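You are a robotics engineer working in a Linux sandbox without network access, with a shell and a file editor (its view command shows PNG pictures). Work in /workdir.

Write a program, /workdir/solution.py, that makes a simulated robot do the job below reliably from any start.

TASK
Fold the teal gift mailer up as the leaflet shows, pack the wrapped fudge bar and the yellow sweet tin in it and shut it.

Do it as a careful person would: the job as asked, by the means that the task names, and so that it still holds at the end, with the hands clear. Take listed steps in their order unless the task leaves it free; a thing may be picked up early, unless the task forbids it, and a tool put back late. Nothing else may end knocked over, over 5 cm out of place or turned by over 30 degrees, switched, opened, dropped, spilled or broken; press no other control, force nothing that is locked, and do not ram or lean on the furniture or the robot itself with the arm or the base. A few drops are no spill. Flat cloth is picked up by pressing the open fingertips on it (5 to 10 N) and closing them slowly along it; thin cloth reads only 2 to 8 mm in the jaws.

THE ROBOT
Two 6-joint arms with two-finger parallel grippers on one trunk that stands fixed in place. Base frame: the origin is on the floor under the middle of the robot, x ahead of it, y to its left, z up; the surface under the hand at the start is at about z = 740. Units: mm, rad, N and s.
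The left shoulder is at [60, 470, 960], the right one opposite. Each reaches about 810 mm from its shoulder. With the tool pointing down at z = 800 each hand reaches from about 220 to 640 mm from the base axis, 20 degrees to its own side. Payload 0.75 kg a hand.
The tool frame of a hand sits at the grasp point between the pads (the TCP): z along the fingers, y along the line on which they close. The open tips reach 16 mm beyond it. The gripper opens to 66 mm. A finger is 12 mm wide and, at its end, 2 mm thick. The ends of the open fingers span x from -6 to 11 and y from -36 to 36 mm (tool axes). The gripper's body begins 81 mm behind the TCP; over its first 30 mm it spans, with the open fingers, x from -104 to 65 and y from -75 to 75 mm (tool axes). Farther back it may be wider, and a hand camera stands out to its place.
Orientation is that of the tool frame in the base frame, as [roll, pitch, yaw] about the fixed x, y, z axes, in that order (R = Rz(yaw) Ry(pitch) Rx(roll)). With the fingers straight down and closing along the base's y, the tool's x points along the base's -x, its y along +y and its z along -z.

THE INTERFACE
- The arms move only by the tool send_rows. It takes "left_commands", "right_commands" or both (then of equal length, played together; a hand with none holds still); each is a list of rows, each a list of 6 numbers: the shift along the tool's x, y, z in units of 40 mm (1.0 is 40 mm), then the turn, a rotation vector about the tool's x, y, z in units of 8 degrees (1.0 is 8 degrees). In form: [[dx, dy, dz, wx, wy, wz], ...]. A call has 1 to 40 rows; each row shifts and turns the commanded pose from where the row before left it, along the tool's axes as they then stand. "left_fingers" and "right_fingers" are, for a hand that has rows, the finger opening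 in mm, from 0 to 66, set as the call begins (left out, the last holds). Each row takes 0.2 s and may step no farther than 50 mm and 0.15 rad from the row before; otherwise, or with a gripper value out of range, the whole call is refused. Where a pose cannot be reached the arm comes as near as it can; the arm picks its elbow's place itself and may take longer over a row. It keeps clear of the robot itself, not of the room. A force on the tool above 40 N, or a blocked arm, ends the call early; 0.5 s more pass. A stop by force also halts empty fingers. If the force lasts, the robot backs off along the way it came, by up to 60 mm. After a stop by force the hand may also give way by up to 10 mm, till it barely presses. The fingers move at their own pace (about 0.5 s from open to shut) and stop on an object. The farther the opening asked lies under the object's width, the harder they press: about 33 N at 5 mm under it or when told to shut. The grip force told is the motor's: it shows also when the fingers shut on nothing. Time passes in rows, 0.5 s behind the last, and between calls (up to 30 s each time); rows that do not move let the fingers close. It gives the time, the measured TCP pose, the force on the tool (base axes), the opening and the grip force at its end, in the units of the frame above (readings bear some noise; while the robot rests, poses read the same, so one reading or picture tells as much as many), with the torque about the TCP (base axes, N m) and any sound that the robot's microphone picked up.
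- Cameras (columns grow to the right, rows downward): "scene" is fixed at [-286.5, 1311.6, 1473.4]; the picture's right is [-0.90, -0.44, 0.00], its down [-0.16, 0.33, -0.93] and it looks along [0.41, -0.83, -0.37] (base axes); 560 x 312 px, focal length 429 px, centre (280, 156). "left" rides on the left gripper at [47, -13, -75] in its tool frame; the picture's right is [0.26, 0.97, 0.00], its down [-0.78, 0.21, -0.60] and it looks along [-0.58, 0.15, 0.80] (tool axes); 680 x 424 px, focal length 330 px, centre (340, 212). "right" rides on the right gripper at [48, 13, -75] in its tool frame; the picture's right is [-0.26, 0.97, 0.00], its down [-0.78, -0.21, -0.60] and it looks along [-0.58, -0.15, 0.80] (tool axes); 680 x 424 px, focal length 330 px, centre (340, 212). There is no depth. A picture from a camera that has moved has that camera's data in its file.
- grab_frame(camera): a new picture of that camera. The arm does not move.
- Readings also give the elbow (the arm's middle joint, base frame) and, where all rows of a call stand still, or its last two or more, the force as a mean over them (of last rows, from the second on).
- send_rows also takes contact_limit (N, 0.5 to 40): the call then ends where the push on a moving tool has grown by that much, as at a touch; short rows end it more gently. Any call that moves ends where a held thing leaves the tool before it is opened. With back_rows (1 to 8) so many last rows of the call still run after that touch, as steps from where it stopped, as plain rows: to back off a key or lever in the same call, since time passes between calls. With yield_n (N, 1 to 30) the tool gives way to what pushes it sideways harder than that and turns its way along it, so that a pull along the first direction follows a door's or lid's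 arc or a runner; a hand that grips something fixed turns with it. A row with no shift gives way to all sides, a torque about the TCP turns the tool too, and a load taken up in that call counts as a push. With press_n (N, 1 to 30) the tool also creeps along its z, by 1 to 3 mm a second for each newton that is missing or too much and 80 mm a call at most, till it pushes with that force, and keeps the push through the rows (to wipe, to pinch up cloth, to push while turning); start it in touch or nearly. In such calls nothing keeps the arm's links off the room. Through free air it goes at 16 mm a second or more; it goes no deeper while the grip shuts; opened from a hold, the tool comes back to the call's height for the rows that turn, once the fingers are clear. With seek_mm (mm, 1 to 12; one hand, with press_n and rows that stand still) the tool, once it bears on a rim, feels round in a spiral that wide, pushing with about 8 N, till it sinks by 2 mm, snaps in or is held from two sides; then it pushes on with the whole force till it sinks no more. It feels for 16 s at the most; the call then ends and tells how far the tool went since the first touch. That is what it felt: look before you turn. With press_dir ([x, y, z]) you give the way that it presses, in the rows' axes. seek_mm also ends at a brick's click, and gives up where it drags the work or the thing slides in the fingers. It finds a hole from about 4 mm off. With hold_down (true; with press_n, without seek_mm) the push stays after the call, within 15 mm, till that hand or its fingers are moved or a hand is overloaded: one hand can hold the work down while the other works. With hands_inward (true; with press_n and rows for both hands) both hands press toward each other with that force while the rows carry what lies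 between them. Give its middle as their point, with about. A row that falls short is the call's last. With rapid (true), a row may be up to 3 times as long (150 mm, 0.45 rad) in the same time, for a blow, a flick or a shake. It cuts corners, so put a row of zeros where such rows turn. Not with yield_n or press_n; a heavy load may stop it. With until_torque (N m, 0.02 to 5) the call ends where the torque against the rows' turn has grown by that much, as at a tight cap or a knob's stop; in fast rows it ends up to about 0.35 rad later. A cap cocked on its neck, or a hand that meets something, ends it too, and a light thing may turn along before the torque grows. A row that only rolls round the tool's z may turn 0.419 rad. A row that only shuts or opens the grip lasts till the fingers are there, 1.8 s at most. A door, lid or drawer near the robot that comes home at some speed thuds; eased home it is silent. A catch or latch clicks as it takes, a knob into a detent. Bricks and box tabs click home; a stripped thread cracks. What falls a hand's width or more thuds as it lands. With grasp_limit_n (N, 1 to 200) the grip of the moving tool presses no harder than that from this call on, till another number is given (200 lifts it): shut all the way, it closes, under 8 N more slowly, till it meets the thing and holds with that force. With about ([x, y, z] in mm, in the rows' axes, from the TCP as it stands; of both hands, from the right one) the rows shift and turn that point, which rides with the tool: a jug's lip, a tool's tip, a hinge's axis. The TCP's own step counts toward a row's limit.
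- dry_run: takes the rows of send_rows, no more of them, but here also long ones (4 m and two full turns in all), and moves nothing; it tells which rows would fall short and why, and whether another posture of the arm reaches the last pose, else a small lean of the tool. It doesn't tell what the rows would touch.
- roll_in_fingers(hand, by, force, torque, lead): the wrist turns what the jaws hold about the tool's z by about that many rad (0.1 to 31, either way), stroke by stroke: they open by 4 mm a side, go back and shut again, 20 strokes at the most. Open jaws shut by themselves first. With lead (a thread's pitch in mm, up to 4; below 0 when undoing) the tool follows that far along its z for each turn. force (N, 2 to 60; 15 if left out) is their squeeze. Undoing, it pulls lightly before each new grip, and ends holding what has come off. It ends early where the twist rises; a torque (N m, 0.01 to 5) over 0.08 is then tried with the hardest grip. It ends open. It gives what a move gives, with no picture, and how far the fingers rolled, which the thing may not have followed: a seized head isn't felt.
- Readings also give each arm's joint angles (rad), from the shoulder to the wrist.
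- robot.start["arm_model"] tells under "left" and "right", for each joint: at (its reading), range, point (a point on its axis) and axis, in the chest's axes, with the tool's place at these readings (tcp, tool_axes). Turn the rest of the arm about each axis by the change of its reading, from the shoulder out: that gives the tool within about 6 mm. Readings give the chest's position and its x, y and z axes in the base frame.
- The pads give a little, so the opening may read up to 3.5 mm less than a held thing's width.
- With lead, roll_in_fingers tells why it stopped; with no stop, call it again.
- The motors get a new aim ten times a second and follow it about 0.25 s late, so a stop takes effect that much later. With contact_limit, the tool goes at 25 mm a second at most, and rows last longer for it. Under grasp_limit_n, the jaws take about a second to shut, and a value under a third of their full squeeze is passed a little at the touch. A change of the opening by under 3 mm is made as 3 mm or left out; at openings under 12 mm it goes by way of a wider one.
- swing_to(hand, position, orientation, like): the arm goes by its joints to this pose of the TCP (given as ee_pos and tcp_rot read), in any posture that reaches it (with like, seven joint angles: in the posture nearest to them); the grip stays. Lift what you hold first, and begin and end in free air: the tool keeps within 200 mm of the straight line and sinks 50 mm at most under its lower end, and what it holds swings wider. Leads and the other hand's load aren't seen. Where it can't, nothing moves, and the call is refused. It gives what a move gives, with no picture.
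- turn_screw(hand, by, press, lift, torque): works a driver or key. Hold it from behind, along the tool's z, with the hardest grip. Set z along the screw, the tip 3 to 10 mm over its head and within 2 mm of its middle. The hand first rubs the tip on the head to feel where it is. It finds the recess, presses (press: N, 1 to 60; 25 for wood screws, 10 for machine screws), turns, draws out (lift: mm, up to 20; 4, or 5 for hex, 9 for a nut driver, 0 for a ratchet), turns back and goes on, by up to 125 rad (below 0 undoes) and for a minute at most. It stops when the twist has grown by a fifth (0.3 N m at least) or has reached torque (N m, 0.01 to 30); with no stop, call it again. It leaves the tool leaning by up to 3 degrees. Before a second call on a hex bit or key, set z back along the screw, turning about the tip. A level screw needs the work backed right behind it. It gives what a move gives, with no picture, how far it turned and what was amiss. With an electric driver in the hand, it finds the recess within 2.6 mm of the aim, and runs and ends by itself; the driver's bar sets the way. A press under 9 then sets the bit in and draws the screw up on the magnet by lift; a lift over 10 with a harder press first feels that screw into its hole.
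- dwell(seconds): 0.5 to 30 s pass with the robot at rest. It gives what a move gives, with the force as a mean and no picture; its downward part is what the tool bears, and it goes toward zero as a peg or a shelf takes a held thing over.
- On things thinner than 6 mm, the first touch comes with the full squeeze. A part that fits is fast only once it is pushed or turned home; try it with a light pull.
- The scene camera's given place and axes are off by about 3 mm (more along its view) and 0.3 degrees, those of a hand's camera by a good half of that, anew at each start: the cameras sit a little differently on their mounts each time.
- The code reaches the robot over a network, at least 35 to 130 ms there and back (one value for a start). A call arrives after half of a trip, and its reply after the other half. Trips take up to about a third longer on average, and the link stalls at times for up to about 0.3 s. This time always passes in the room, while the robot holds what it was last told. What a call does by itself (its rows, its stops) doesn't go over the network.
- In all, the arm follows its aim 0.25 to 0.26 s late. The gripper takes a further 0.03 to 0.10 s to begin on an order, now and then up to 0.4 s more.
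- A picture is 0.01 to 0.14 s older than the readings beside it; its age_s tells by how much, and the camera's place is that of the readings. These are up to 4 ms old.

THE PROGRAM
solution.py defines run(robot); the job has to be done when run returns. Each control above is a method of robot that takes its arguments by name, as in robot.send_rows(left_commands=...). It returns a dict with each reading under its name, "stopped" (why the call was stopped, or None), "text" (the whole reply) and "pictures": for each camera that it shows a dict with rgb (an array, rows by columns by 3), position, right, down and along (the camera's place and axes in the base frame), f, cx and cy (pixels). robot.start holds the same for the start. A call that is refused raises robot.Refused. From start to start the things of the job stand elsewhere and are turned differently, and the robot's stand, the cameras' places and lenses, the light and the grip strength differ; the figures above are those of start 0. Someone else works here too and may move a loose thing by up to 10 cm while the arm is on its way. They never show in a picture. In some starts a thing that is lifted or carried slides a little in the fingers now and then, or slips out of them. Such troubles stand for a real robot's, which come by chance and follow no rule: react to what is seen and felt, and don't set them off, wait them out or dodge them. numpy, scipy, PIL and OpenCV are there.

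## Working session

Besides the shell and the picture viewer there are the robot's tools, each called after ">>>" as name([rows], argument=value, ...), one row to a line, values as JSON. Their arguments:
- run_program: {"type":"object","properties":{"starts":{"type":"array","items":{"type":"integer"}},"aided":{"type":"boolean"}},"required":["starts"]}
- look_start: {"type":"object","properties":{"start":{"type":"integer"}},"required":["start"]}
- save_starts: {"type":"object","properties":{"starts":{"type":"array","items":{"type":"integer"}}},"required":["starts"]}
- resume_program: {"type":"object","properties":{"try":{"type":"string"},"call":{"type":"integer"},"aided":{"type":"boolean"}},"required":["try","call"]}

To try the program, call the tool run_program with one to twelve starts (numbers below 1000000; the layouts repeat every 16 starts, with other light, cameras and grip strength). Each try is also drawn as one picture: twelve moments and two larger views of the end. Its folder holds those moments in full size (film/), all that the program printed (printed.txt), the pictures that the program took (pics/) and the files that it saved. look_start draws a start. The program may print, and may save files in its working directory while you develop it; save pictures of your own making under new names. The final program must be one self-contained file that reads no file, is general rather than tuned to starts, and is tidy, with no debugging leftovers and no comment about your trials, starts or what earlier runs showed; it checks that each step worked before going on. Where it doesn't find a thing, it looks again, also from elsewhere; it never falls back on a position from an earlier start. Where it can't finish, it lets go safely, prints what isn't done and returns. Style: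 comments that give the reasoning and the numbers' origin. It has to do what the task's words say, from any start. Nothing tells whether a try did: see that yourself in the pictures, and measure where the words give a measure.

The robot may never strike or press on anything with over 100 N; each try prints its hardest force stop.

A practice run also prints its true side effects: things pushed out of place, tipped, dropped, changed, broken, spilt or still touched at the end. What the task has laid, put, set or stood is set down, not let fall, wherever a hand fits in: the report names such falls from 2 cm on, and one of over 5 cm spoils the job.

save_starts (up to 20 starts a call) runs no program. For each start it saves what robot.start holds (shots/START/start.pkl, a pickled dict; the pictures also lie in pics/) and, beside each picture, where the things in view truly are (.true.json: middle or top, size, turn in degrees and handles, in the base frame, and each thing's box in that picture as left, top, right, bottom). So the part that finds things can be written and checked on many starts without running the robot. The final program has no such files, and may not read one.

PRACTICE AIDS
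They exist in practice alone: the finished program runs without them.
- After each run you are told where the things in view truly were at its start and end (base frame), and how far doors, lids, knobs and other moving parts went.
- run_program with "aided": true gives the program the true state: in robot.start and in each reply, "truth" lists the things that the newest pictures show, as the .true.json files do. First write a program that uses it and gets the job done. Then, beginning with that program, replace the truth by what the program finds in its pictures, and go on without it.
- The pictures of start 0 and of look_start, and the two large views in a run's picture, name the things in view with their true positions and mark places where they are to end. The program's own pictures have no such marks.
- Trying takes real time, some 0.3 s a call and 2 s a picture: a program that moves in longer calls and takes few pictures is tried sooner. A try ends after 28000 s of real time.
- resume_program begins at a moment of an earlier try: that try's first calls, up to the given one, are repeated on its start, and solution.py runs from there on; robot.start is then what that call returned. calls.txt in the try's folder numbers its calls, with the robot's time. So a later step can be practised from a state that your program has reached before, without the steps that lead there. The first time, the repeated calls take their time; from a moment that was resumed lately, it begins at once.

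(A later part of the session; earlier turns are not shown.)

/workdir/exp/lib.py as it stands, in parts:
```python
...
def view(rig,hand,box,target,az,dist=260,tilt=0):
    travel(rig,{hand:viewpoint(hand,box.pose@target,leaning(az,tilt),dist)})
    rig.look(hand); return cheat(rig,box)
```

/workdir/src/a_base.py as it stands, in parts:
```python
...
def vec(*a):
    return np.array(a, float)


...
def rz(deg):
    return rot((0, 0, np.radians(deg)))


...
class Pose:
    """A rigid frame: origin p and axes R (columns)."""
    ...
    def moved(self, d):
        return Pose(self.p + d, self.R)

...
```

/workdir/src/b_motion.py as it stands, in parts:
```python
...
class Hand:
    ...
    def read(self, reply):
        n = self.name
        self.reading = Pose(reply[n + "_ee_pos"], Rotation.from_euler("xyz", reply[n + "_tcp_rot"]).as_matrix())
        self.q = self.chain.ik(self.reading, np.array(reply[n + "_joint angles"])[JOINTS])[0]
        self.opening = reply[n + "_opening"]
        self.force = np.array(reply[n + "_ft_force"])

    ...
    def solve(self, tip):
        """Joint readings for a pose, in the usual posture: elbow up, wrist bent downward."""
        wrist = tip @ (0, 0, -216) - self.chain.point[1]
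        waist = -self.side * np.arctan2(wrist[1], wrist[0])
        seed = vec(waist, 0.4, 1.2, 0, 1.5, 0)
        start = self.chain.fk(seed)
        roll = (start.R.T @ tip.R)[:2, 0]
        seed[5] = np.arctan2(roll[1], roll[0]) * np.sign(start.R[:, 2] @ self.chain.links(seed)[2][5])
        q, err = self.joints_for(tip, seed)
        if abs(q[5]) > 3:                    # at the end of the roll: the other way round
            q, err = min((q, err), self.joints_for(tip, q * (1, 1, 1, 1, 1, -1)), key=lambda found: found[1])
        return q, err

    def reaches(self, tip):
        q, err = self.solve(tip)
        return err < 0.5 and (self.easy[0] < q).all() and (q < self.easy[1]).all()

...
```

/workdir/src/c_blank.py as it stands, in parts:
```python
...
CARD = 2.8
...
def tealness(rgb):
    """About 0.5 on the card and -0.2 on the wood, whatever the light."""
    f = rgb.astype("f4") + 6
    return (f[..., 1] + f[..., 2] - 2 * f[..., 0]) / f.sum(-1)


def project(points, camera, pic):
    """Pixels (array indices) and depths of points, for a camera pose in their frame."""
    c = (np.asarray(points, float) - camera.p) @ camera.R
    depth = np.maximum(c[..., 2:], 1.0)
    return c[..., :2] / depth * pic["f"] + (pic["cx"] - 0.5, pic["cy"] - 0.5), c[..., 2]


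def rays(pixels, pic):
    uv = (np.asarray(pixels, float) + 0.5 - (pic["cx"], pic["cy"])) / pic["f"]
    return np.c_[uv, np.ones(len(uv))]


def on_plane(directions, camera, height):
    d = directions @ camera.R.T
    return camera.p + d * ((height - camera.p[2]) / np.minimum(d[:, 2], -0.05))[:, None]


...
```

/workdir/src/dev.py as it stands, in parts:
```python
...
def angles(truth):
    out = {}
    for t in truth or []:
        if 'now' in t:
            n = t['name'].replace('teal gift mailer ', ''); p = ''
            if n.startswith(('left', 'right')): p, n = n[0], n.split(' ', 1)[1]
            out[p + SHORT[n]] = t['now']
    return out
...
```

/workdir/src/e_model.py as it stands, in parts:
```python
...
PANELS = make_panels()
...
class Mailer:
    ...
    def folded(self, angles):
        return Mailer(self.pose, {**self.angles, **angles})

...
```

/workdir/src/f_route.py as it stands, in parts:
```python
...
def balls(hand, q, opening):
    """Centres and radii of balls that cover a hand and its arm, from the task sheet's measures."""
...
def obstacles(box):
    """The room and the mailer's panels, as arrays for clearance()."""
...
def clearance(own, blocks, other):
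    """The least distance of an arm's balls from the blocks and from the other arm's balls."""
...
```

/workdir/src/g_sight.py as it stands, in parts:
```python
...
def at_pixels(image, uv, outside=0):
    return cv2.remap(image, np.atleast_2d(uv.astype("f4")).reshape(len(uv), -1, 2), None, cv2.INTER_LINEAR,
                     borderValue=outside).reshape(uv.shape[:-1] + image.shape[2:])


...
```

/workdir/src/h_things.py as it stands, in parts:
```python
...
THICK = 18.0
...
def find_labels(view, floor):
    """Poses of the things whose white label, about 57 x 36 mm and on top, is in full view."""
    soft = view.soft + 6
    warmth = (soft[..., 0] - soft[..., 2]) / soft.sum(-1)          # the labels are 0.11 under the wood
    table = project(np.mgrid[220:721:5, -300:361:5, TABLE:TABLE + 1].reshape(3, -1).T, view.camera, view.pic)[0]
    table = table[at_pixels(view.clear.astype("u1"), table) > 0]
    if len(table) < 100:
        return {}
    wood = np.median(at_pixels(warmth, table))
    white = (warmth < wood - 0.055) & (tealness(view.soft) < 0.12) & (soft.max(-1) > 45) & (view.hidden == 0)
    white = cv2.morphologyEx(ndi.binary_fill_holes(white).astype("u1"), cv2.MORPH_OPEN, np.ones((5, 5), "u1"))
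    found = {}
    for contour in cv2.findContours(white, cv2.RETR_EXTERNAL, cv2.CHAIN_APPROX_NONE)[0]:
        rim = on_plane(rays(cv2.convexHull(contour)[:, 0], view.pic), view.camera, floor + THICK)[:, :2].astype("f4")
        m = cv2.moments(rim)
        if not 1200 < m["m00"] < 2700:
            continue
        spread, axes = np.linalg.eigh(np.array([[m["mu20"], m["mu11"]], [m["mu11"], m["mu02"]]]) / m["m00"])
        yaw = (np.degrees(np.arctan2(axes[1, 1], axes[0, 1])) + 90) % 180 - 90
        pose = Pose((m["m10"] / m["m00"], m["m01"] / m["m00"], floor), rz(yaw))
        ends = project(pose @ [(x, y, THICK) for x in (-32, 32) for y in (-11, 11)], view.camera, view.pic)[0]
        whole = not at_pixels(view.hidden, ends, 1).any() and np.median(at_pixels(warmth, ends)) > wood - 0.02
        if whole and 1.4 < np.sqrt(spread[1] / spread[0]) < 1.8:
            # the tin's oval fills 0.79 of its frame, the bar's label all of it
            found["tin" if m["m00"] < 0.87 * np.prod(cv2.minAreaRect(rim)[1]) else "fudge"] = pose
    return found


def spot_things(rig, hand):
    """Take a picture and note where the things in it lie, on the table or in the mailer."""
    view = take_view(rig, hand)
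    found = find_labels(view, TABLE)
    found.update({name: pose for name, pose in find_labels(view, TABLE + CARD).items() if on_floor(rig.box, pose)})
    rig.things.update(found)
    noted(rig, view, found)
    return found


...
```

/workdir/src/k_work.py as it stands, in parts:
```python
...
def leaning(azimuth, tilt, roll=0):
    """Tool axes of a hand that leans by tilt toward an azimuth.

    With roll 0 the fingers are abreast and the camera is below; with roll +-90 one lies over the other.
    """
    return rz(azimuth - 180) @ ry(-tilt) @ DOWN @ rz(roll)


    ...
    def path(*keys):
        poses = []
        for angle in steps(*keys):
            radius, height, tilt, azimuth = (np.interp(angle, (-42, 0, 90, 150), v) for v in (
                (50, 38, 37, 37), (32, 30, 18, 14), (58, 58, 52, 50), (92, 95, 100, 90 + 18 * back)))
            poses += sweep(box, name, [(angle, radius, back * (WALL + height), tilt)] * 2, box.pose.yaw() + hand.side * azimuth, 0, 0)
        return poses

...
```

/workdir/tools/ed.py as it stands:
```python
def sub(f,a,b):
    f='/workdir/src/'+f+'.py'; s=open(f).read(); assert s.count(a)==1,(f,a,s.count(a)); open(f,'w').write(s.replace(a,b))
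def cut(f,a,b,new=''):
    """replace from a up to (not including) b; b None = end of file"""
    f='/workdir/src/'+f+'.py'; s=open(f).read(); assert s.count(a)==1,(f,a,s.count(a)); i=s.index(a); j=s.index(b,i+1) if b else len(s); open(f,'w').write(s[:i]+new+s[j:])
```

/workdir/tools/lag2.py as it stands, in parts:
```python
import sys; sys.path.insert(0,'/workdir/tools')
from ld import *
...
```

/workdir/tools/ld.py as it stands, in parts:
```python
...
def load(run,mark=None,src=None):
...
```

```bash
cd /workdir && cat src/e_model.py src/f_route.py src/d_survey.py; cat m.sh build.py exp/all.py; ls tools; cat tools/labels.py
```

```text
# ---------------------------------------------------------------- the mailer as hinged panels

WALL, SIDE, EAR = 53.5, 88.3, 85.0       # creases of front and back wall (x), side walls and ears (y)
HEIGHT = 60.7                            # from the floor's crease to the next one


def make_panels():
    """name: (parent, a point of the crease, the direction away from it, outline), all on the flat blank."""
    def whole(half):
        return half + [(x, -y) for x, y in half[::-1]]

    panels = {
        "floor": (None, (0, 0), (1, 0), whole([(WALL, SIDE), (-WALL, SIDE)])),
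        "front": ("floor", (-WALL, 0), (-1, 0), whole([(-WALL, EAR), (-114.2, EAR), (-114.2, 10), (-107, 7), (-104, 1)])),
        "back": ("floor", (WALL, 0), (1, 0), whole([(114.2, EAR), (WALL, EAR)])),
        "lid": ("back", (114.2, 0), (1, 0), whole([(217.7, 76.7), (114.2, 76.7)])),
        "tuck": ("lid", (217.7, 0), (1, 0), whole([(272, 50), (270.3, 58), (265.6, 65.1), (258.4, 69.8), (250, 71.5), (217.7, 71.5)])),
    }
    ear = [(56.5, EAR), (112, EAR), (111, 109), (97.5, 133), (60, 133), (56.5, 129)]
    sides = {
        "outer": ("floor", SIDE, [(-54.3, SIDE), (54.3, SIDE), (54.3, 149.3), (-54.3, 149.3)]),
        "top": ("outer", 149.3, [(-50.3, 149.3), (50.3, 149.3), (50.3, 156.1), (-50.3, 156.1)]),
        "inner": ("top", 156.1, [(-50.3, 156.1), (50.3, 156.1), (48, 215), (-48, 215)]),
        "front ear": ("front", EAR, [(-x, y) for x, y in ear]),
        "back ear": ("back", EAR, ear),
        "wing": ("lid", 76.7, [(117.5, 76.7), (211.5, 76.7), (194, 128), (161.5, 128), (150, 120.5), (140, 113),
                               (130, 103), (122, 91), (118, 80)]),
    }
    for side in (1, -1):
        for name, (parent, crease, outline) in sides.items():
            panels[name, side] = (parent if parent in panels else (parent, side), (0, side * crease), (0, side),
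                                  [(x, side * y) for x, y in outline])
    return {name: (parent, vec(*point, CARD / 2), vec(*out, 0), np.array([(x, y, CARD / 2) for x, y in outline]))
            for name, (parent, point, out, outline) in panels.items()}


PANELS = make_panels()
HINGES = list(PANELS)[1:]


class Mailer:
    """Where the mailer stands, and how far each panel is folded up from its parent (degrees)."""

    def __init__(self, pose, angles=None):
        self.pose = pose
        self.angles = dict.fromkeys(HINGES, 0.0)
        self.angles.update(angles or {})

    def folded(self, angles):
        return Mailer(self.pose, {**self.angles, **angles})

    def frame(self, name):
        """The pose that takes a panel's points on the flat blank to where they are now."""
        parent = PANELS[name][0]
        return self.frame(parent) @ self.hinge(name) if parent else self.pose

    def frames(self):
        """The frames of all panels, as arrays of origins and of axes."""
        found = {"floor": self.pose}
        for name in HINGES:
            found[name] = found[PANELS[name][0]] @ self.hinge(name)
        return np.array([f.p for f in found.values()]), np.array([f.R for f in found.values()])

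    def hinge(self, name):
        _, crease, out, _ = PANELS[name]
        turn = rot(vec(out[1], -out[0], 0) * np.radians(self.angles[name]))
        return Pose(crease - turn @ crease, turn)

    def on(self, name, radius, along=0.0, off=0.0):
        """A point of a panel: so far from its crease, along the crease's x or y, and off its outer face."""
        _, crease, out, _ = PANELS[name]
        return self.frame(name) @ (crease + out * radius + np.abs(np.cross(out, UP)) * along - UP * (off + CARD / 2))


# ---------------------------------------------------------------- ways through free air

def block(x, y, z, pose=Pose((0, 0, 0), np.eye(3))):
    """An obstacle: its inverse frame and its lower and upper corner."""
    return (pose.inv(), *np.array([x, y, z], float).T)


FAR = 2000
ROOM = [block((-FAR, FAR), (-FAR, FAR), (0, TABLE + 20)),               # the work top with what lies flat on it
        block((-FAR, 180), (-FAR, FAR), (0, 850)),                      # the robot's platform and its safety margin
        block((745, FAR), (-FAR, FAR), (0, FAR)),                       # the wall
        block((680, FAR), (225, FAR), (0, 885)),                        # the window sill
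        block((0, FAR), (-FAR, -305), (-FAR, 340), Pose((400, 0, TABLE), ry(31)))]     # the leaflet's corner
LEVER = vec(450, 500, 400, 150, 220, 100)      # mm that the hand sweeps for a radian of each joint


def balls(hand, q, opening):
    """Centres and radii of balls that cover a hand and its arm, from the task sheet's measures."""
    tool, joints, _ = hand.chain.links(q + hand.zero)
    parts = [(2, sign * (opening / 2 + y), z, r) for sign in (1, -1)
             for y, z, r in ((1, 11, 6), (4, 0, 8), (8, -16, 13), (12, -36, 19), (16, -60, 26))]
    parts += [(-4, y, -96, 29) for y in (-56, -28, 0, 28, 56)]
    parts += [(0, 0, -145, 40), (0, 0, -200, 40), (-81, 0, -110, 36), (-45, 0, -120, 22), (53, -13 * hand.side, -86, 20)]
    parts = np.array(parts, float)
    arm = np.vstack([np.linspace(joints[4], joints[2], 7)[1:], np.linspace(joints[2], joints[1], 5)[1:-1]])
    return np.vstack([tool @ parts[:, :3], arm]) + hand.shift, np.r_[parts[:, 3], [35] * len(arm)]


def obstacles(box):
    """The room and the mailer's panels, as arrays for clearance()."""
    blocks = list(ROOM)
    for name in PANELS if box else ():
        outline = PANELS[name][3]
        blocks.append((box.frame(name).inv(), outline.min(0), outline.max(0)))
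    return [np.array(column) for column in zip(*((b.R, b.p, lo, hi) for b, lo, hi in blocks))]


def clearance(own, blocks, other):
    """The least distance of an arm's balls from the blocks and from the other arm's balls."""
    centres, radii = own
    R, p, lo, hi = blocks
    local = R @ centres.T + p[..., None]
    outside = np.maximum(lo[..., None] - local, local - hi[..., None])
    distance = np.linalg.norm(np.maximum(outside, 0), axis=1) + np.minimum(outside.max(1), 0)
    between = np.linalg.norm(centres[:, None] - other[0], axis=2) - other[1] - 10
    return min((distance - radii).min(), (between.min(1) - radii).min())


def route(rig, hand, tip, opening):
    """Key poses to tip that keep a margin from everything: a random tree search in joint space."""
    goal, err = hand.solve(tip)
    if err > 3:
        raise Failed("the %s hand cannot reach %s" % (hand.name, np.round(tip.p)))
    other = rig.other(hand)
    blocks, other = obstacles(rig.box), balls(other, other.aim, other.opening)
    ends = np.array([hand.aim, goal])
    margin = 25 if rig.box else 50            # till the mailer is found, the arms are not calibrated either
    room = np.array([clearance(balls(hand, q, opening), blocks, other) for q in ends])

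    def length(d):
        return np.linalg.norm(d * LEVER, axis=-1)

    def linked(a, b):
        for u in random.permutation(np.linspace(0, 1, int(length(b - a) / 15) + 2)[1:]):
            q = a + (b - a) * u
            # close to its ends the way may be as tight as they are
            if clearance(balls(hand, q, opening), blocks, other) < min(margin, *(room - 2 + 0.12 * length(ends - q))):
                return False
        return True

    def nearest(tree, q):
        return tree[int(np.argmin(length(np.array([way[-1] for way in tree]) - q)))]

    random = np.random.default_rng(0)
    trees, found = [[[q]] for q in ends], linked(*ends) and list(ends)
    for i in range(0 if found else 3000):
        q = ends[0] + (ends[1] - ends[0]) * random.uniform(-0.1, 1.1) + random.normal(size=6) * vec(.4, .35, .45, .4, .4, .5)
        q = np.clip(q, *hand.easy)
        way = nearest(trees[i % 2], q)
        q = way[-1] + (q - way[-1]) * min(1, random.uniform(30, 200) / length(q - way[-1]))
        if linked(way[-1], q):
            trees[i % 2].append(way + [q])
            rest = nearest(trees[1 - i % 2], q)
            if linked(q, rest[-1]):
                found = (way + [q] + rest[::-1])[::1 - 2 * (i % 2)]
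                break
    if not found:
        raise Failed("no free way for the %s hand" % hand.name)
    poses = []
    while len(found) > 1:
        last = next(k for k in range(len(found) - 1, 0, -1) if k == 1 or linked(found[0], found[k]))
        count = int(np.abs(found[last] - found[0]).max() / 0.08) + 2
        poses += [hand.tip(q) for q in np.linspace(found[0], found[last], count)[1:]]
        found = found[last:]
    return poses[:-1] + [tip]


def travel(rig, poses, fingers=None, rest=1):
    """Through free air to {hand: pose}, one hand after the other."""
    fingers = fingers or {}

    def room_at_goal(hand):
        other = rig.other(hand)
        return clearance(balls(hand, hand.solve(poses[hand])[0], 66), obstacles(None), balls(other, other.aim, 66))

    for hand in sorted(poses, key=lambda h: room_at_goal(h) < 25):
        opening = {hand: fingers[hand]} if hand in fingers else {}
        if not opening and max(hand.goal().gap(poses[hand])) < 0.1:
            continue
        way = route(rig, hand, poses[hand], max([hand.opening, *opening.values()]))
        if not rig.move({hand: way}, 170, opening, free=True, rest=rest):
            raise Failed("the %s hand met something on its way" % hand.name)


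# ---------------------------------------------------------------- finding the blank, calibrating the arms

AIRSPACE = (250, -270, 860), (450, 200, 1050)     # for looking round: clear of the robot's platform and the leaflet


def parked(hand):
    """Out of the other hand's way, high enough for the lid and the leaflet."""
    return Pose((300, hand.side * 300 - 80, 1030), DOWN)


def viewpoint(hand, target, R, distance):
    """The fingertip pose with axes R whose camera looks at target from so far."""
    camera = target - R @ hand.mount.R[:, 2] * distance
    return Pose(camera + R @ (TIP - hand.mount.p), R)


def overlook(hand, target, distance, yaw=0):
    """The steepest view of target that the arm reaches."""
    for pitch in range(30, -41, -10):
        pose = viewpoint(hand, target, rz(yaw) @ ry(pitch) @ DOWN, distance)
        pose.p = np.clip(pose.p, *AIRSPACE)
        if hand.reaches(pose):
            break
    return pose


def find_blank(rig):
    """A first idea of where the blank lies: the scene camera tells the right hand where to look."""
    scene = rig.robot.start["pictures"]["scene"]
    guess, _ = search_blank(scene, camera_pose(scene))
    spots = [vec(380, y, TABLE) for y in (-150, 0, -280)]      # a sweep over the table, if that fails
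    for spot in ([guess @ (40, 0, 0)] if guess else []) + spots:
        pose = overlook(rig.right, spot, 370)
        travel(rig, {rig.left: parked(rig.left), rig.right: pose}, rest=2)
        pic = rig.look(rig.right)
        found, score = search_blank(pic, rig.right.camera(pic["q"]))
        if score < 5 and card_and_wood(pic)[0].sum() > 25000:     # half of the blank, at this distance
            return found
    raise Failed("the mailer was not found")


def plan_views(hand, target, count):
    """Joint angles of the views of target that together tell the most about the arm's errors."""
    options = []
    for yaw in range(-105, 106, 30):
        for pitch in (-25, 0, 25, 50):
            for roll in (-40, -15, 15, 40):
                R = rz(yaw) @ ry(pitch) @ rx(roll) @ DOWN
                pose = viewpoint(hand, target, R, 270)
                pose.p = np.clip(pose.p, *AIRSPACE)
                camera = Pose(pose @ -TIP, R) @ hand.mount
                sight = (target - camera.p) @ camera.R
                if sight[2] < 0.95 * np.linalg.norm(sight) or unit(target - camera.p)[2] > -0.62:
                    continue
                q = hand.solve(pose)[0]
                wrist = hand.chain.links(q)[1][4]
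                if hand.reaches(pose) and abs(q[3]) < 1.7 and abs(q[5]) < 2.6 and wrist[2] > 950:
                    options.append((q, view_jacobian(hand, q, target)))
    knowledge, chosen = np.eye(14), []
    while options and len(chosen) < count:
        best = max(range(len(options)), key=lambda i: np.linalg.slogdet(knowledge + options[i][1].T @ options[i][1])[1])
        q, jac = options.pop(best)
        knowledge += jac.T @ jac
        chosen.append(q)
    tour = [hand.aim]
    while chosen:
        tour.append(chosen.pop(int(np.argmin([np.abs(q - tour[-1]).max() for q in chosen]))))
    return tour[1:]


def view_jacobian(hand, q, target):
    """How each of an arm's errors shifts (mm) and turns (0.3 degrees) the target in the camera's eyes."""
    tool, points, axes = hand.chain.links(q)
    eye, none = tool @ hand.mount.p, np.zeros(3)
    columns = [np.r_[np.cross(a, target - p), a] for p, a in zip(points, axes)]
    columns += [np.r_[a, none] for a in tool.R.T] + [np.r_[np.cross(a, target - eye), a] for a in tool.R.T]
    columns += [np.r_[a, none] for a in np.eye(3)[:2]]
    return np.array(columns).T * ERROR_SPREAD * np.repeat([1, 200], 3)[:, None]


def survey(rig):
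    """Calibrate both arms on the flat blank and return its pose."""
    for _ in range(3):
        blank, views = find_blank(rig), []
        for hand in (rig.right, rig.left):
            other = rig.other(hand)
            travel(rig, {other: parked(other)})
            for q in plan_views(hand, blank @ (35, 0, 0), 7):
                travel(rig, {hand: hand.tip(q)}, rest=3)
                pic = rig.look(hand)
                camera = hand.camera(pic["q"])
                view = view_of_blank(pic, blank.inv() @ camera)
                if view is None:                         # it may have been moved
                    found = search_blank(pic, camera)[0]
                    view = found and view_of_blank(pic, found.inv() @ camera)
                    blank = found if view else blank
                if view:
                    views.append((pic, *view))
        if all(sum(v[0]["hand"] is h for v in views) >= 5 for h in rig.hands):
            blank, misfit_per_view = calibrate(rig.hands, views)
            if misfit_per_view < 20:
                return blank
    raise Failed("the arms could not be calibrated on the blank")
#!/bin/bash
cd /workdir; ./build.py "$@" && python3 tools/mock.py ${ST:-13} 2>&1 | grep -a -o '!!.*\|.*Err.*\|.*Fail.*\|mock.*\|  File.*' | cut -c1-250 | awk '{k=$0; sub(/call [0-9]+/,"",k); if(k!=p) print; p=k}' | tail -30
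#!/usr/bin/env python3
"""build.py exp.py [run mark]: solution.py = library + harness + experiment"""
import sys,glob,pickle,base64
src=''.join(open(f).read() for f in sorted(glob.glob('/workdir/src/[a-z]_*.py')))
state=''
if len(sys.argv)>2:
    d=glob.glob('/workdir/runs/'+sys.argv[2]+'*')[0]
    st=pickle.load(open(d+'/states.pkl','rb'))[sys.argv[3]]; state=base64.b64encode(pickle.dumps(st)).decode(); print('resume',d.split('/')[-1],st['n'])
open('/workdir/solution.py','w').write(src+open('/workdir/src/dev.py').read()+'STATE=%r\n'%state+open(sys.argv[1]).read())
compile(open('/workdir/solution.py').read(),'s','exec')
def experiment(rig, first=0):
    job(rig, first)
    dwell(rig, 10); say(rig, 'end'); print('done', {k: round(v) for k, v in angles(rig.robot.truth).items()})
c1.py
c2.py
c3.py
c4.py
c5.py
c6.py
c7.py
clash.py
corr.py
ed.py
f1.py
f2.py
f3.py
f4.py
f5.py
fit0.py
geo.py
k1.py
kin.py
labels.py
lag.py
lag2.py
ld.py
lg.py
lq.py
mock.py
mont.py
reach_items.py
s1.py
t1.py
t2.py
tab.py
tab2.py
import sys,pickle,glob; sys.path.insert(0,'/workdir')
from solution import *
def view_of(k):
    v=View.__new__(View); v.pic=dict(k['lens'],rgb=cv2.imdecode(k['png'],1)); v.camera=Pose(*k['camera']); v.hidden=cv2.imdecode(k['hidden'],0); return v.develop()
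if __name__=='__main__':
  for d in sys.argv[1:]:
   for d in sorted(glob.glob('/workdir/runs/'+d+'*')):
    o=[]
    for s in unplain(pickle.load(open(d+'/sights.pkl','rb'))):
        if 'found' not in s: continue
        f=find_labels(view_of(s['views'][0]),TABLE)
        o.append('%d:'%s['n']+','.join(k[0]+'%.0f'%np.linalg.norm((p.p-s['true'][k].p)[:2]) for k,p in f.items())+''.join('-'+k[0] for k in s['found'] if k not in f))
    print(d[-11:],*o)
```

```bash
cd /workdir && cat tools/ed.py && python3 - <<'E'
import sys; sys.path.insert(0,'/workdir/tools')
from ed import *
cut('h_things','    wood = np.median(at_pixels(warmth, table))','def spot_things','''    wood = np.median(at_pixels(warmth, table))
    plain = (tealness(view.soft) < 0.12) & (soft.max(-1) > 45) & (view.hidden == 0)
    found = []
    for level in wood + vec(-0.08, -0.055, -0.03, -0.005):         # the hand's shadow warms a label by up to 0.08
        white = cv2.morphologyEx(ndi.binary_fill_holes(plain & (warmth < level)).astype("u1"), cv2.MORPH_OPEN, np.ones((5, 5), "u1"))
        for contour in cv2.findContours(white, cv2.RETR_EXTERNAL, cv2.CHAIN_APPROX_NONE)[0]:
            rim = on_plane(rays(cv2.convexHull(contour)[:, 0], view.pic), view.camera, floor + THICK)[:, :2].astype("f4")
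            m = cv2.moments(rim)
            if not 1200 < m["m00"] < 2700:
                continue
            spread, axes = np.linalg.eigh(np.array([[m["mu20"], m["mu11"]], [m["mu11"], m["mu02"]]]) / m["m00"])
            yaw = (np.degrees(np.arctan2(axes[1, 1], axes[0, 1])) + 90) % 180 - 90
            pose = Pose((m["m10"] / m["m00"], m["m01"] / m["m00"], floor), rz(yaw))
            inside, ends = (project(pose @ [(x, y, THICK) for x in (-a, a) for y in (-b, b)], view.camera, view.pic)[0]
                            for a, b in ((18, 11), (32, 11)))
            label, around = (np.median(at_pixels(warmth, uv)) for uv in (inside, ends))
            if not at_pixels(view.hidden, ends, 1).any() and around > label + 0.06 and 1.4 < np.sqrt(spread[1] / spread[0]) < 1.8:
                # the tin's oval fills 0.79 of its frame, the bar's label all of it
                name = "tin" if m["m00"] < 0.87 * np.prod(cv2.minAreaRect(rim)[1]) else "fudge"
                found.append((abs(level - label - 0.05), name, pose))
    return {name: pose for _, name, pose in sorted(found, key=lambda f: -f[0])}     # the best-suited level counts


''')
sub('b_motion','if abs(q[5]) > 3:                    # at','if abs(q[5]) > 2.8:                  # at')
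E
./build.py exp/all.py; python3 tools/labels.py 050 051 057
```

```text
def sub(f,a,b):
    f='/workdir/src/'+f+'.py'; s=open(f).read(); assert s.count(a)==1,(f,a,s.count(a)); open(f,'w').write(s.replace(a,b))
def cut(f,a,b,new=''):
    """replace from a up to (not including) b; b None = end of file"""
    f='/workdir/src/'+f+'.py'; s=open(f).read(); assert s.count(a)==1,(f,a,s.count(a)); i=s.index(a); j=s.index(b,i+1) if b else len(s); open(f,'w').write(s[:i]+new+s[j:])
/050_start0 36:f3,t3 38:f3,t3 41:f2 50:t2 53:t2
050_start10 35:t1,f1 37:t1,f1 40:-f 49:t1 51:t1-f 54:-t
050_start13
/051_start0 36:f2,t3 38:f3,t3 40:f2 51:t2 53:t2
051_start10 36:f1,t1 38:t0,f1 40:-f 51:t1 53:t1-f 55:-t
051_start13 35:t2,f2 37:f1-t 39:t1,f1 41:f2-t 43:t1 45:f1-t 47:t1 49:t1,f2 51:t1 53:t2,f2 55:t1
051_start15 36:f1 38:t1 40:f1 42:f3 53:t2 55:t4 57:t3 59:t4 61:t3 63:t5 65:t4 67:-t
/051_start3 36:f3 38:f2,t3 40:f3,t4 42:t6-f 51:t3 53:t4
/051_start8 35:t0,f1 37:t0,f0 39:t1 41:t0,f1 43:t1 45:t0,f1 47:t1 49:f0,t0 51:t1 53:t0,f0 55:t1
/057_start0 36:f2,t2 38:f2,t2 40:f2 51:t1 53:t1
057_start13 35:t1,f1 37:f1 39:t1,f0 41:t1,f1 43:t1,f0 45:t1,f1 47:t1,f0 49:f1 51:t1,f0 53:t1,f1 55:t1,f0
057_start15 35:f0 37:t1 39:f1 41:f2 52:t1 54:t4
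/057_start3 36:f3 38:f3,t4 40:f2,t4 42:f3,t7 52:t3 54:t4
/057_start8 35:t0,f1 37:t0,f1 39:t1,f1 41:t0,f0 43:t1,f1 45:t1,f1 47:t1,f1 49:t1,f1 51:t1,f1 53:t0,f0 55:t1,f1 65:t0 67:t0 69:t1
```

```bash
cd /workdir && grep -a -n "creasing" -A22 runs/057_start0/log.txt | cut -c1-200 | head -40; grep -a -n "locking the right" -A45 runs/057_start0/log.txt | cut -c1-200 | head -70
```

```text
50:== creasing the back wall
51-157 short 23 l[ 31 -67  42] e[ 12 -12   4] r[-50 -80   4] e[ 19 -10  34] | BW 121 | 425,-42,74
52-158 short 3 l[ 19 -68  32] e[ 12 -13  12] r[-50 -80   4] e[ 19 -10  34] | BW 140 lBE -10 rBE -10 | 425,-41,73
53-159 short -1 l[ 17 -69  30] e[ 11 -14  13] r[-50 -80   3] e[ 19 -10  34] | BW 144 lBE -19 rBE -19 | 426,-41,73
54-161 off l[156 -58  49] e[ 2 -3  3] r[-51 -80   3] e[ 18 -10  34] | BW 80 lBE -8 rBE -8 | 427,-41,72
55-162 back l[158 -59 107] e[ 1 -1 -1] |  | 427,-40,73
56-165 seen 1 0.000 x 424(+0) y -43(-1) yaw 72(-0) BW 79(-1) LID 2(+1) lBE -0(+8) rBE 0(+8)
57:mark creasing the back wall 165
58-mark 6 165
59-== raising the front wall
60-174 (10, 45, 45, 60) l[16 76  3] e[-17 -15  32] r[-85  50  37] e[-2 -2  0] | FW 15 | 427,-41,73
61-175 (30, 47, 45, 60) l[16 76  3] e[-17 -15  32] r[-81  51  48] e[-2 -1 -4] | FW 26 | 427,-40,73
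62-176 (60, 48, 45, 60) l[16 76  3] e[-17 -15  32] r[-69  50  65] e[-6 -1 -6] | FW 50 | 427,-40,73
63-177 (90, 48, 45, 55) l[16 76  3] e[-16 -15  32] r[-41  51  74] e[-3 -1 -3] | FW 87 | 427,-40,73
64-178 short 12 r[-2 49 63] e[-1 -4  2] l[16 76  3] e[-16 -15  32] | FW 134 | 427,-40,73
65-179 short 2 r[ 4 49 57] e[-2 -4  4] l[17 75  3] e[-16 -15  32] | FW 143 lFE -17 rFE -17 | 428,-39,74
66-180 short -2 r[ 6 49 55] e[-2 -5  4] l[17 75  3] e[-15 -15  32] | FW 147 lFE -28 rFE -28 | 428,-39,74
67-183 front r[-79  51 155] e[ 0 -1  2] | FW 84 lFE -13 rFE -13 | 428,-38,74
68-186 seen 1 0.000 x 425(+0) y -40(+0) yaw 74(+0) FW 84(+1) lFE 0(+13) rFE 0(+13)
69-mark raising the front wall 186
70-mark 7 186
71-188 seen 1 0.000 x 424(-0) y -40(+0) yaw 73(-0)
72-194 gripped 1.8 r[-54 -38  32] e[0 0 0] | FW 87 BW 78 | 428,-38,74
73-195 carried r[-50 -42  32] e[ 4 -4  0] |  | 412,-22,1
74-197 seen 1 0.000 x 410(+1) y -24(+0) yaw 1(+1)
75-mark 8 197
76-== folding the left front ear
77-203 10 l[-54 122  30] e[-3 -1  0] | lFE 16 | 413,-22,0
78-204 60 l[-24 106  24] e[-1  0 -1] | lFE 60 | 414,-23,0
79-205 100 l[-16  82  21] e[2 1 0] | lFE 98 | 414,-23,0
137:== locking the right wall
138-288 (42, 46, 15, 50) r[  2 -67  42] e[ 4 -1  2] | FW 87 rO 90 rT 66 rI 50 rFE 90 rBE 98 | 395,2,0
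139-289 (50, 30, 0, 40) r[  2 -71  33] e[ 4 -1  3] | rO 88 rT 62 rI 77 rBE 89 | 395,2,0
140-   STOP 290 stopped in row 1 (right hand): the held thing left the tool; the commanded pose is now the measured one
141-291 (61, 32, 0, 29) r[ -1 -77  33] e[ 1 -2  1] | rT 57 rI 96 | 394,1,-1
142-292 (71, 36, 0, 19) r[ -4 -81  36] e[-2  0  0] | FW 90 rO 89 rT 53 rI 108 | 393,1,-1 tilt 4
143-294 pinched 8.5 r[ -6 -86  37] e[-4 -1 -1] | rO 90 rT 54 rI 124 rBE 90 | 392,1,-1 tilt 5
144-295 tilted r[ -5 -88  36] e[ 9 10 16] | BW 79 rT 58 rI 121 | 392,1,-1 tilt 4
145-298 pinched 8.0 r[ -5 -86  37] e[-3 -1 -1] | rT 57 rI 122 | 392,1,-1 tilt 2
146-299 tilted r[ -5 -89  35] e[ 8 11 15] | BW 80 rT 61 rI 118 | 392,0,-1 tilt 2
147-302 pinched 7.8 r[ -5 -87  38] e[-3 -2  0] | FW 88 rT 58 rI 121 | 392,0,-1
148-303 tilted r[ -5 -89  36] e[ 8 11 15] | rT 65 rI 115 | 391,0,-1
149-306 pinched 8.3 r[ -4 -87  39] e[-2 -2  1] | rT 60 rI 120 | 391,0,-1
150-307 tilted r[ -4 -88  38] e[ 8 10 16] | rT 68 rI 112 | 391,0,-1
151-309 open r[ -4 -88  85] e[-2 -3  0] | rO 52 rT 37 rI 72 rFE 84 rBE 82 | 391,0,-1
152-315 pressed r[ -1 -80  68] e[13 16 29] | rT 33 rI 85 rBE 84 | 391,0,-1
153-316 off r[ -1 -79 106] e[ 0  1 -1] | rT 34 rI 72 rBE 81 | 391,0,-1
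154-318 seen 1 0.000 x 388(+1) y -1(-0) yaw -2(+0) FW 88(+1) BW 80(-0) rO 51 rT 85? rI 95(+23)?
155-320 seen 2 0.000 x 388(+1) y -2(-1) yaw -2(+0) FW 88(+1) BW 80(+0) rO 52 rT 42? rI 65(-7)?
156:== locking the right wall
157-324 (42, 46, 15, 50) r[  0 -51  72] e[ 2 16 32] | BW 92 rO 77 rT 60 rI 53 rFE 88 rBE 150 | 391,1,-1
158-325 (50, 30, 0, 40) r[  0 -50  65] e[ 2 20 35] | LID 0 rO 80 | 391,1,-1
159-326 (61, 32, 0, 29) r[  1 -54  65] e[ 3 22 33] | rO 81 rT 55 rI 57 | 391,1,-1
160-327 (71, 36, 0, 19) r[  1 -61  65] e[ 3 20 29] | BW 87 rO 79 rT 52 rI 60 rBE 138 | 391,1,-1
161-329 pinched 0.0 r[  2 -69  64] e[ 4 16 26] | BW 89 rT 50 rI 62 | 391,1,-1
162-330 tilted r[  2 -66  63] e[ 8  9 24] | BW 92 rO 82 rBE 145 rW -2 | 391,1,-1
163-333 pinched 0.0 r[  4 -71  63] e[ 6 14 25] | BW 86 rO 79 rT 40 rI 76 rBE 112 | 391,1,-1
164-334 tilted r[  4 -64  61] e[ 8 13 22] | BW 91 rO 85 rBE 128 | 391,1,-1
165-337 pinched 0.0 r[  6 -74  63] e[ 8 11 25] | BW 87 rO 76 rI 78 rBE 101 | 391,1,-1
166-338 tilted r[  6 -67  61] e[ 8 13 21] | BW 90 rO 83 rI 80 rBE 114 | 391,1,-1
167-341 pinched 0.0 r[  8 -74  63] e[10 11 25] | BW 87 rO 77 rI 77 rBE 104 | 391,1,-1
168-342 tilted r[  8 -67  61] e[ 8 13 21] | BW 91 rO 84 rBE 120 | 391,1,-1
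169-344 open r[  3 -90  84] e[ 5 -5 -1] | rO 52 rT 37 rI 72 rFE 84 rBE 85 | 391,1,-1
170-347 pressed r[ -3 -80  67] e[11 16 27] | BW 80 rT 35 rI 83 rBE 89 | 391,1,-1
171-348 off r[ -3 -80 104] e[ 0  0 -3] | rI 72 rBE 86 | 391,1,-1
172-350 seen 1 0.000 x 389(+1) y -0(-0) yaw -1(+0) FW 88(+1) BW 80(+0) rO 51 rT 85? rI 95(+23)? rBE 81(-4)
173-352 seen 2 0.000 x 389(+1) y -1(-1) yaw -1(+0) FW 88(+1) BW 80(+0) rO 50 rT 47? rI 63(-9)? rBE 81(-4)
174:== locking the right wall
175-   STOP 356 stopped in row 12 (right hand): the force on the tool passed its limit at 40 N (the readings are from after the stop); the commanded pose is now the m
176-356 (42, 46, 15, 50) r[ -1 -49  74] e[0 0 0] | BW 91 rO 79 rT 48 rI 65 rFE 88 rBE 144 | 393,2,-1
177-357 (50, 30, 0, 40) r[  0 -45  64] e[ 2 25 34] | FW 87 BW 86 rO 75 rT 39 rI 77 rBE 116 | 393,2,-1
178-358 (61, 32, 0, 29) r[  0 -54  64] e[ 2 22 32] | rO 71 rI 78 rFE 87 rBE 107 | 393,2,-1
179-359 (71, 36, 0, 19) r[  0 -61  64] e[ 2 19 28] | rO 69 rBE 101 | 393,2,-1
180-361 pinched 0.0 r[  1 -71  63] e[ 3 14 25] | rT 38 rI 80 | 393,2,-1
181-362 tilted r[  0 -66  61] e[ 8 12 22] | BW 90 rO 74 rBE 111 | 393,2,-1
182-365 pinched 0.0 r[  1 -73  62] e[ 3 12 24] | BW 88 rO 76 rI 81 rBE 101 | 393,2,-1
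183-366 tilted r[  1 -69  60] e[ 8 10 21] | BW 90 rO 80 rI 83 rFE 88 rBE 108 | 393,2,-1
184-369 pinched 0.0 r[  3 -74  62] e[ 5 11 24] | BW 88 rO 78 rT 40 rI 82 rBE 97 | 393,2,-1
185-370 tilted r[  3 -71  59] e[ 8 10 21] | BW 90 rO 82 rT 38 rI 88 rBE 101 | 393,2,-1
186-373 pinched 0.0 r[  2 -75  60] e[ 4 10 22] | BW 87 rO 81 rBE 92 | 392,1,-1
187-374 tilted r[ -4 -79  38] e[2 2 1] | rO 90 rT 58 rI 115 rFE 90 rBE 90 | 389,-1,-2
188-376 open r[  1 -90  81] e[ 3 -5 -4] | rO 52 rT 37 rI 72 rFE 84 rBE 86 | 390,-2,-2
189-382 pressed r[ -3 -80  67] e[11 15 28] | BW 80 rT 34 rI 84 rBE 89 | 390,-1,-1
190-383 off r[ -5 -80 106] e[-2  1 -1] | rI 72 rBE 86 | 390,-1,-1
191-385 seen 1 0.000 x 388(+1) y -2(-0) yaw -2(+0) FW 88(+1) BW 80(+0) rO 51 rT 85? rI 95(+23)?
192-387 seen 2 0.000 x 388(+1) y -3(-1) yaw -2(-0) FW 88(+1) BW 80(+0) rO 53 rT 38? rI 69(-3)?
193:FAILED locking the right wall did not work [('experiment', 1984), ('job', 1832), ('<lambda>', 1815), ('fold_side', 1770), ('until', 1725)]
```

```bash
cd /workdir && cat tools/ld.py && cat > /tmp/t1.py <<'E'
import sys; sys.path.insert(0,'/workdir'); sys.path.insert(0,'/workdir/tools')
from ld import *
rig=load('057_start0','5')
rig=rig[0] if isinstance(rig,tuple) else rig
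box=rig.box; right=rig.right; left=rig.left
yaw=box.pose.yaw(); print(box.pose.p,yaw,box.angles['tuck'])
hold = Pose(box.pose @ (-50, -80, CARD), leaning(yaw - 146, 43, 105))
far=(np.array([[5000.,0,0]]),np.array([1.]))
def cl(pose,ang,room=False):
    q=right.solve(pose)[0]
    b=obstacles(box.folded({'back':ang}))
    names=['table','plat','wall','sill','leaf']+list(PANELS)
    keep=[i for i,n in enumerate(names) if (n in('wall','leaf','plat') if room else n in ('back','lid','tuck',('wing',-1),('back ear',-1)))]
    return round(clearance(balls(right,q,0),[a[keep] for a in b],far)), right.reaches(pose)
for d in [(0,0,0),(0,-40,10),(0,-60,10),(0,-80,10),(-20,-70,10),(-40,-60,10),(20,-80,10),(0,-100,10)]:
    p=hold.moved(box.pose.R@np.array(d,float))
    print(d,[cl(p,a)[0] for a in (130,138,144,150,160,165)],cl(p,100,True))
E
python3 /tmp/t1.py
```

```text
import sys,pickle,glob,base64,os; sys.path.insert(0,'/workdir'); sys.path.insert(0,'/workdir/tools')
from solution import *
def load(run,mark=None,src=None):
    d=glob.glob('/workdir/runs/'+run+'*')[0]; log,pics=pickle.load(open(d+'/log.pkl','rb'))
    rig=extra=None
    if mark:
        st=pickle.load(open(glob.glob('/workdir/runs/'+(src or run)+'*')[0]+'/states.pkl','rb'))[mark]
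        class Rb: start={}; Refused=None
        rig,extra=restore(Rb,unplain(st))
    return rig,extra,log,pics
[421.4 -42.9 740. ] 73.32272218421933 16.2
(0, 0, 0) [-8, -14, -12, -18, -16, -18] (4, np.True_)
(0, -40, 10) [9, 11, -2, -7, -9, -5] (-11, np.True_)
(0, -60, 10) [27, 24, 16, 13, 11, 11] (-17, np.True_)
(0, -80, 10) [46, 37, 30, 28, 31, 31] (-31, np.False_)
(-20, -70, 10) [45, 41, 31, 26, 22, 21] (-37, np.True_)
(-40, -60, 10) [51, 43, 36, 26, 15, 11] (-51, np.True_)
(20, -80, 10) [33, 24, 26, 34, 35, 37] (-21, np.False_)
(0, -100, 10) [63, 57, 58, 58, 60, 63] (-32, np.False_)
```

```bash
cd /workdir && for s in 0 3 8 15; do grep -a -A7 "== bending the" runs/057_start$s/log.txt | grep -av "^mark\|^--" | cut -c1-150; python3 - <<E
import pickle
log,_=pickle.load(open('/workdir/runs/057_start$s/log.pkl','rb'))
import re,numpy as np
t=open('/workdir/runs/057_start$s/log.txt').read()
for m in re.finditer(r'(\d+) down (\w)',t):
    n=int(m.group(1)); h={'l':'left','r':'right'}[m.group(2)]
    print([np.round(l[2][h+'_ft_force']).astype(int).tolist() for l in log if n-1<=l[0]<=n+3])
E
done
```

```text
== bending the tuck flap
113 down l[240   1   0] e[ -5 -17  26] |  | 420,-45,73
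115 curled 61.0 55.4 l[236   0  17] e[  1 -16  28] | TF 37 | 420,-45,73
117 free l[229  -9  80] e[-1 -3  4] | TF 14 | 422,-48,73
119 seen 1 0.000 x 416(-3) y -49(+0) yaw 73(+0) TF 14(-1)
== raising the back wall
== bending the front wall
145 down r[-77  -1   2] e[13 -9 24] |  | 422,-48,73
147 curled 56.0 54.1 r[-72  -1  16] e[ 9 -8 26] | FW 32 | 422,-47,73
149 free r[-69  -6  69] e[ 1 -3  0] | FW 11 BW 50 | 425,-41,74
151 seen 1 0.000 x 421(-0) y -44(-1) yaw 73(-0) FW 12(+1)
== creasing the back wall
[[6, -4, -5], [0, 2, 22], [-10, 7, 23], [2, -1, 23], [-1, 2, -2]]
[[4, 2, -6], [-8, -10, 25], [-4, -6, 24], [-9, -11, 25], [5, 5, -1]]
== bending the tuck flap
98 down l[239   2  -2] e[ -6 -16  24] |  | 408,-49,75
100 curled 60.0 53.3 l[236   0  15] e[  1 -16  26] | TF 35 | 408,-50,75
102 free l[237  -2  68] e[ 1 -1 -1] | TF 12 | 407,-54,75
104 seen 1 0.000 x 411(-3) y -57(+1) yaw 74(-0) TF 12(+0)
== raising the back wall
== bending the front wall
128 down r[-77   0   2] e[13 -9 24] |  | 408,-54,75
130 curled 57.6 55.5 r[-73  -1  17] e[ 8 -8 26] | FW 34 | 408,-54,75
132 free r[-69  -3  68] e[ 0 -1 -2] | FW 12 BW 48 | 411,-48,75
134 seen 1 0.000 x 417(-1) y -53(-1) yaw 75(+0) FW 12(+0)
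== creasing the back wall
[[1, -1, 3], [-2, 3, 23], [-6, 5, 22], [-5, 8, 23], [3, -2, -3]]
[[8, 6, -4], [-8, -11, 27], [-3, -6, 27], [-9, -12, 26], [-2, -5, 0]]
== bending the tuck flap
116 down l[239   2   1] e[ -7 -16  27] |  | 414,-52,73
118 curled 60.0 52.4 l[237   1  17] e[  2 -16  28] | TF 35 | 414,-52,73
120 free l[229  -2  75] e[-2 -2  3] | TF 12 | 415,-56,73
122 seen 1 0.000 x 410(-1) y -58(+0) yaw 73(+0) TF 12(+0)
== raising the back wall
== bending the front wall
150 down r[-79  -1   2] e[12 -9 24] |  | 416,-55,73
152 curled 55.1 50.9 r[-74   0  16] e[ 7 -7 25] | FW 31 | 416,-55,73
   STOP 153 stopped in row 2 (right hand): the force on the tool passed its limit at 40 N (the readings are from after the stop); the commanded pose i
154 free r[-77   0  69] e[-2  2 -1] | FW 11 BW 50 | 417,-52,73
157 seen 1 0.000 x 413(-1) y -53(+0) yaw 73(-0) FW 12(+1)
[[9, -6, -5], [3, -1, 21], [-4, 3, 24], [-6, 9, 23], [-2, 2, -2]]
[[4, 5, -3], [-10, -10, 28], [-6, -7, 26], [-8, -10, 26], [4, 5, -1]]
== bending the tuck flap
112 down l[246  -1   3] e[  0 -19  29] |  | 417,-50,73
114 curled 57.4 52.1 l[241  -1  19] e[  6 -18  30] | TF 35 | 417,-50,73
116 free l[242  -7  74] e[ 2 -2  0] | TF 13 | 416,-56,73
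118 seen 1 0.000 x 416(-0) y -56(+0) yaw 73(+0) TF 13(-0)
== raising the back wall
== bending the front wall
145 down r[-78  -1   3] e[13 -9 26] |  | 417,-55,73
147 curled 54.2 52.4 r[-72  -2  18] e[ 9 -9 27] | FW 32 | 417,-55,73
   STOP 148 stopped in row 2 (right hand): the force on the tool passed its limit at 40 N (the readings are from after the stop); the commanded pose i
149 free r[-74  -2  70] e[ 0  0 -1] | FW 10 BW 49 | 418,-53,73
152 seen 1 0.000 x 418(+0) y -53(-0) yaw 73(-0) FW 10(+0)
[[10, -7, -4], [-4, 4, 26], [-8, 7, 26], [4, 1, 24], [9, -7, -1]]
[[6, 8, -3], [-8, -10, 28], [-5, -5, 27], [-10, -11, 27], [2, 3, 3]]
```

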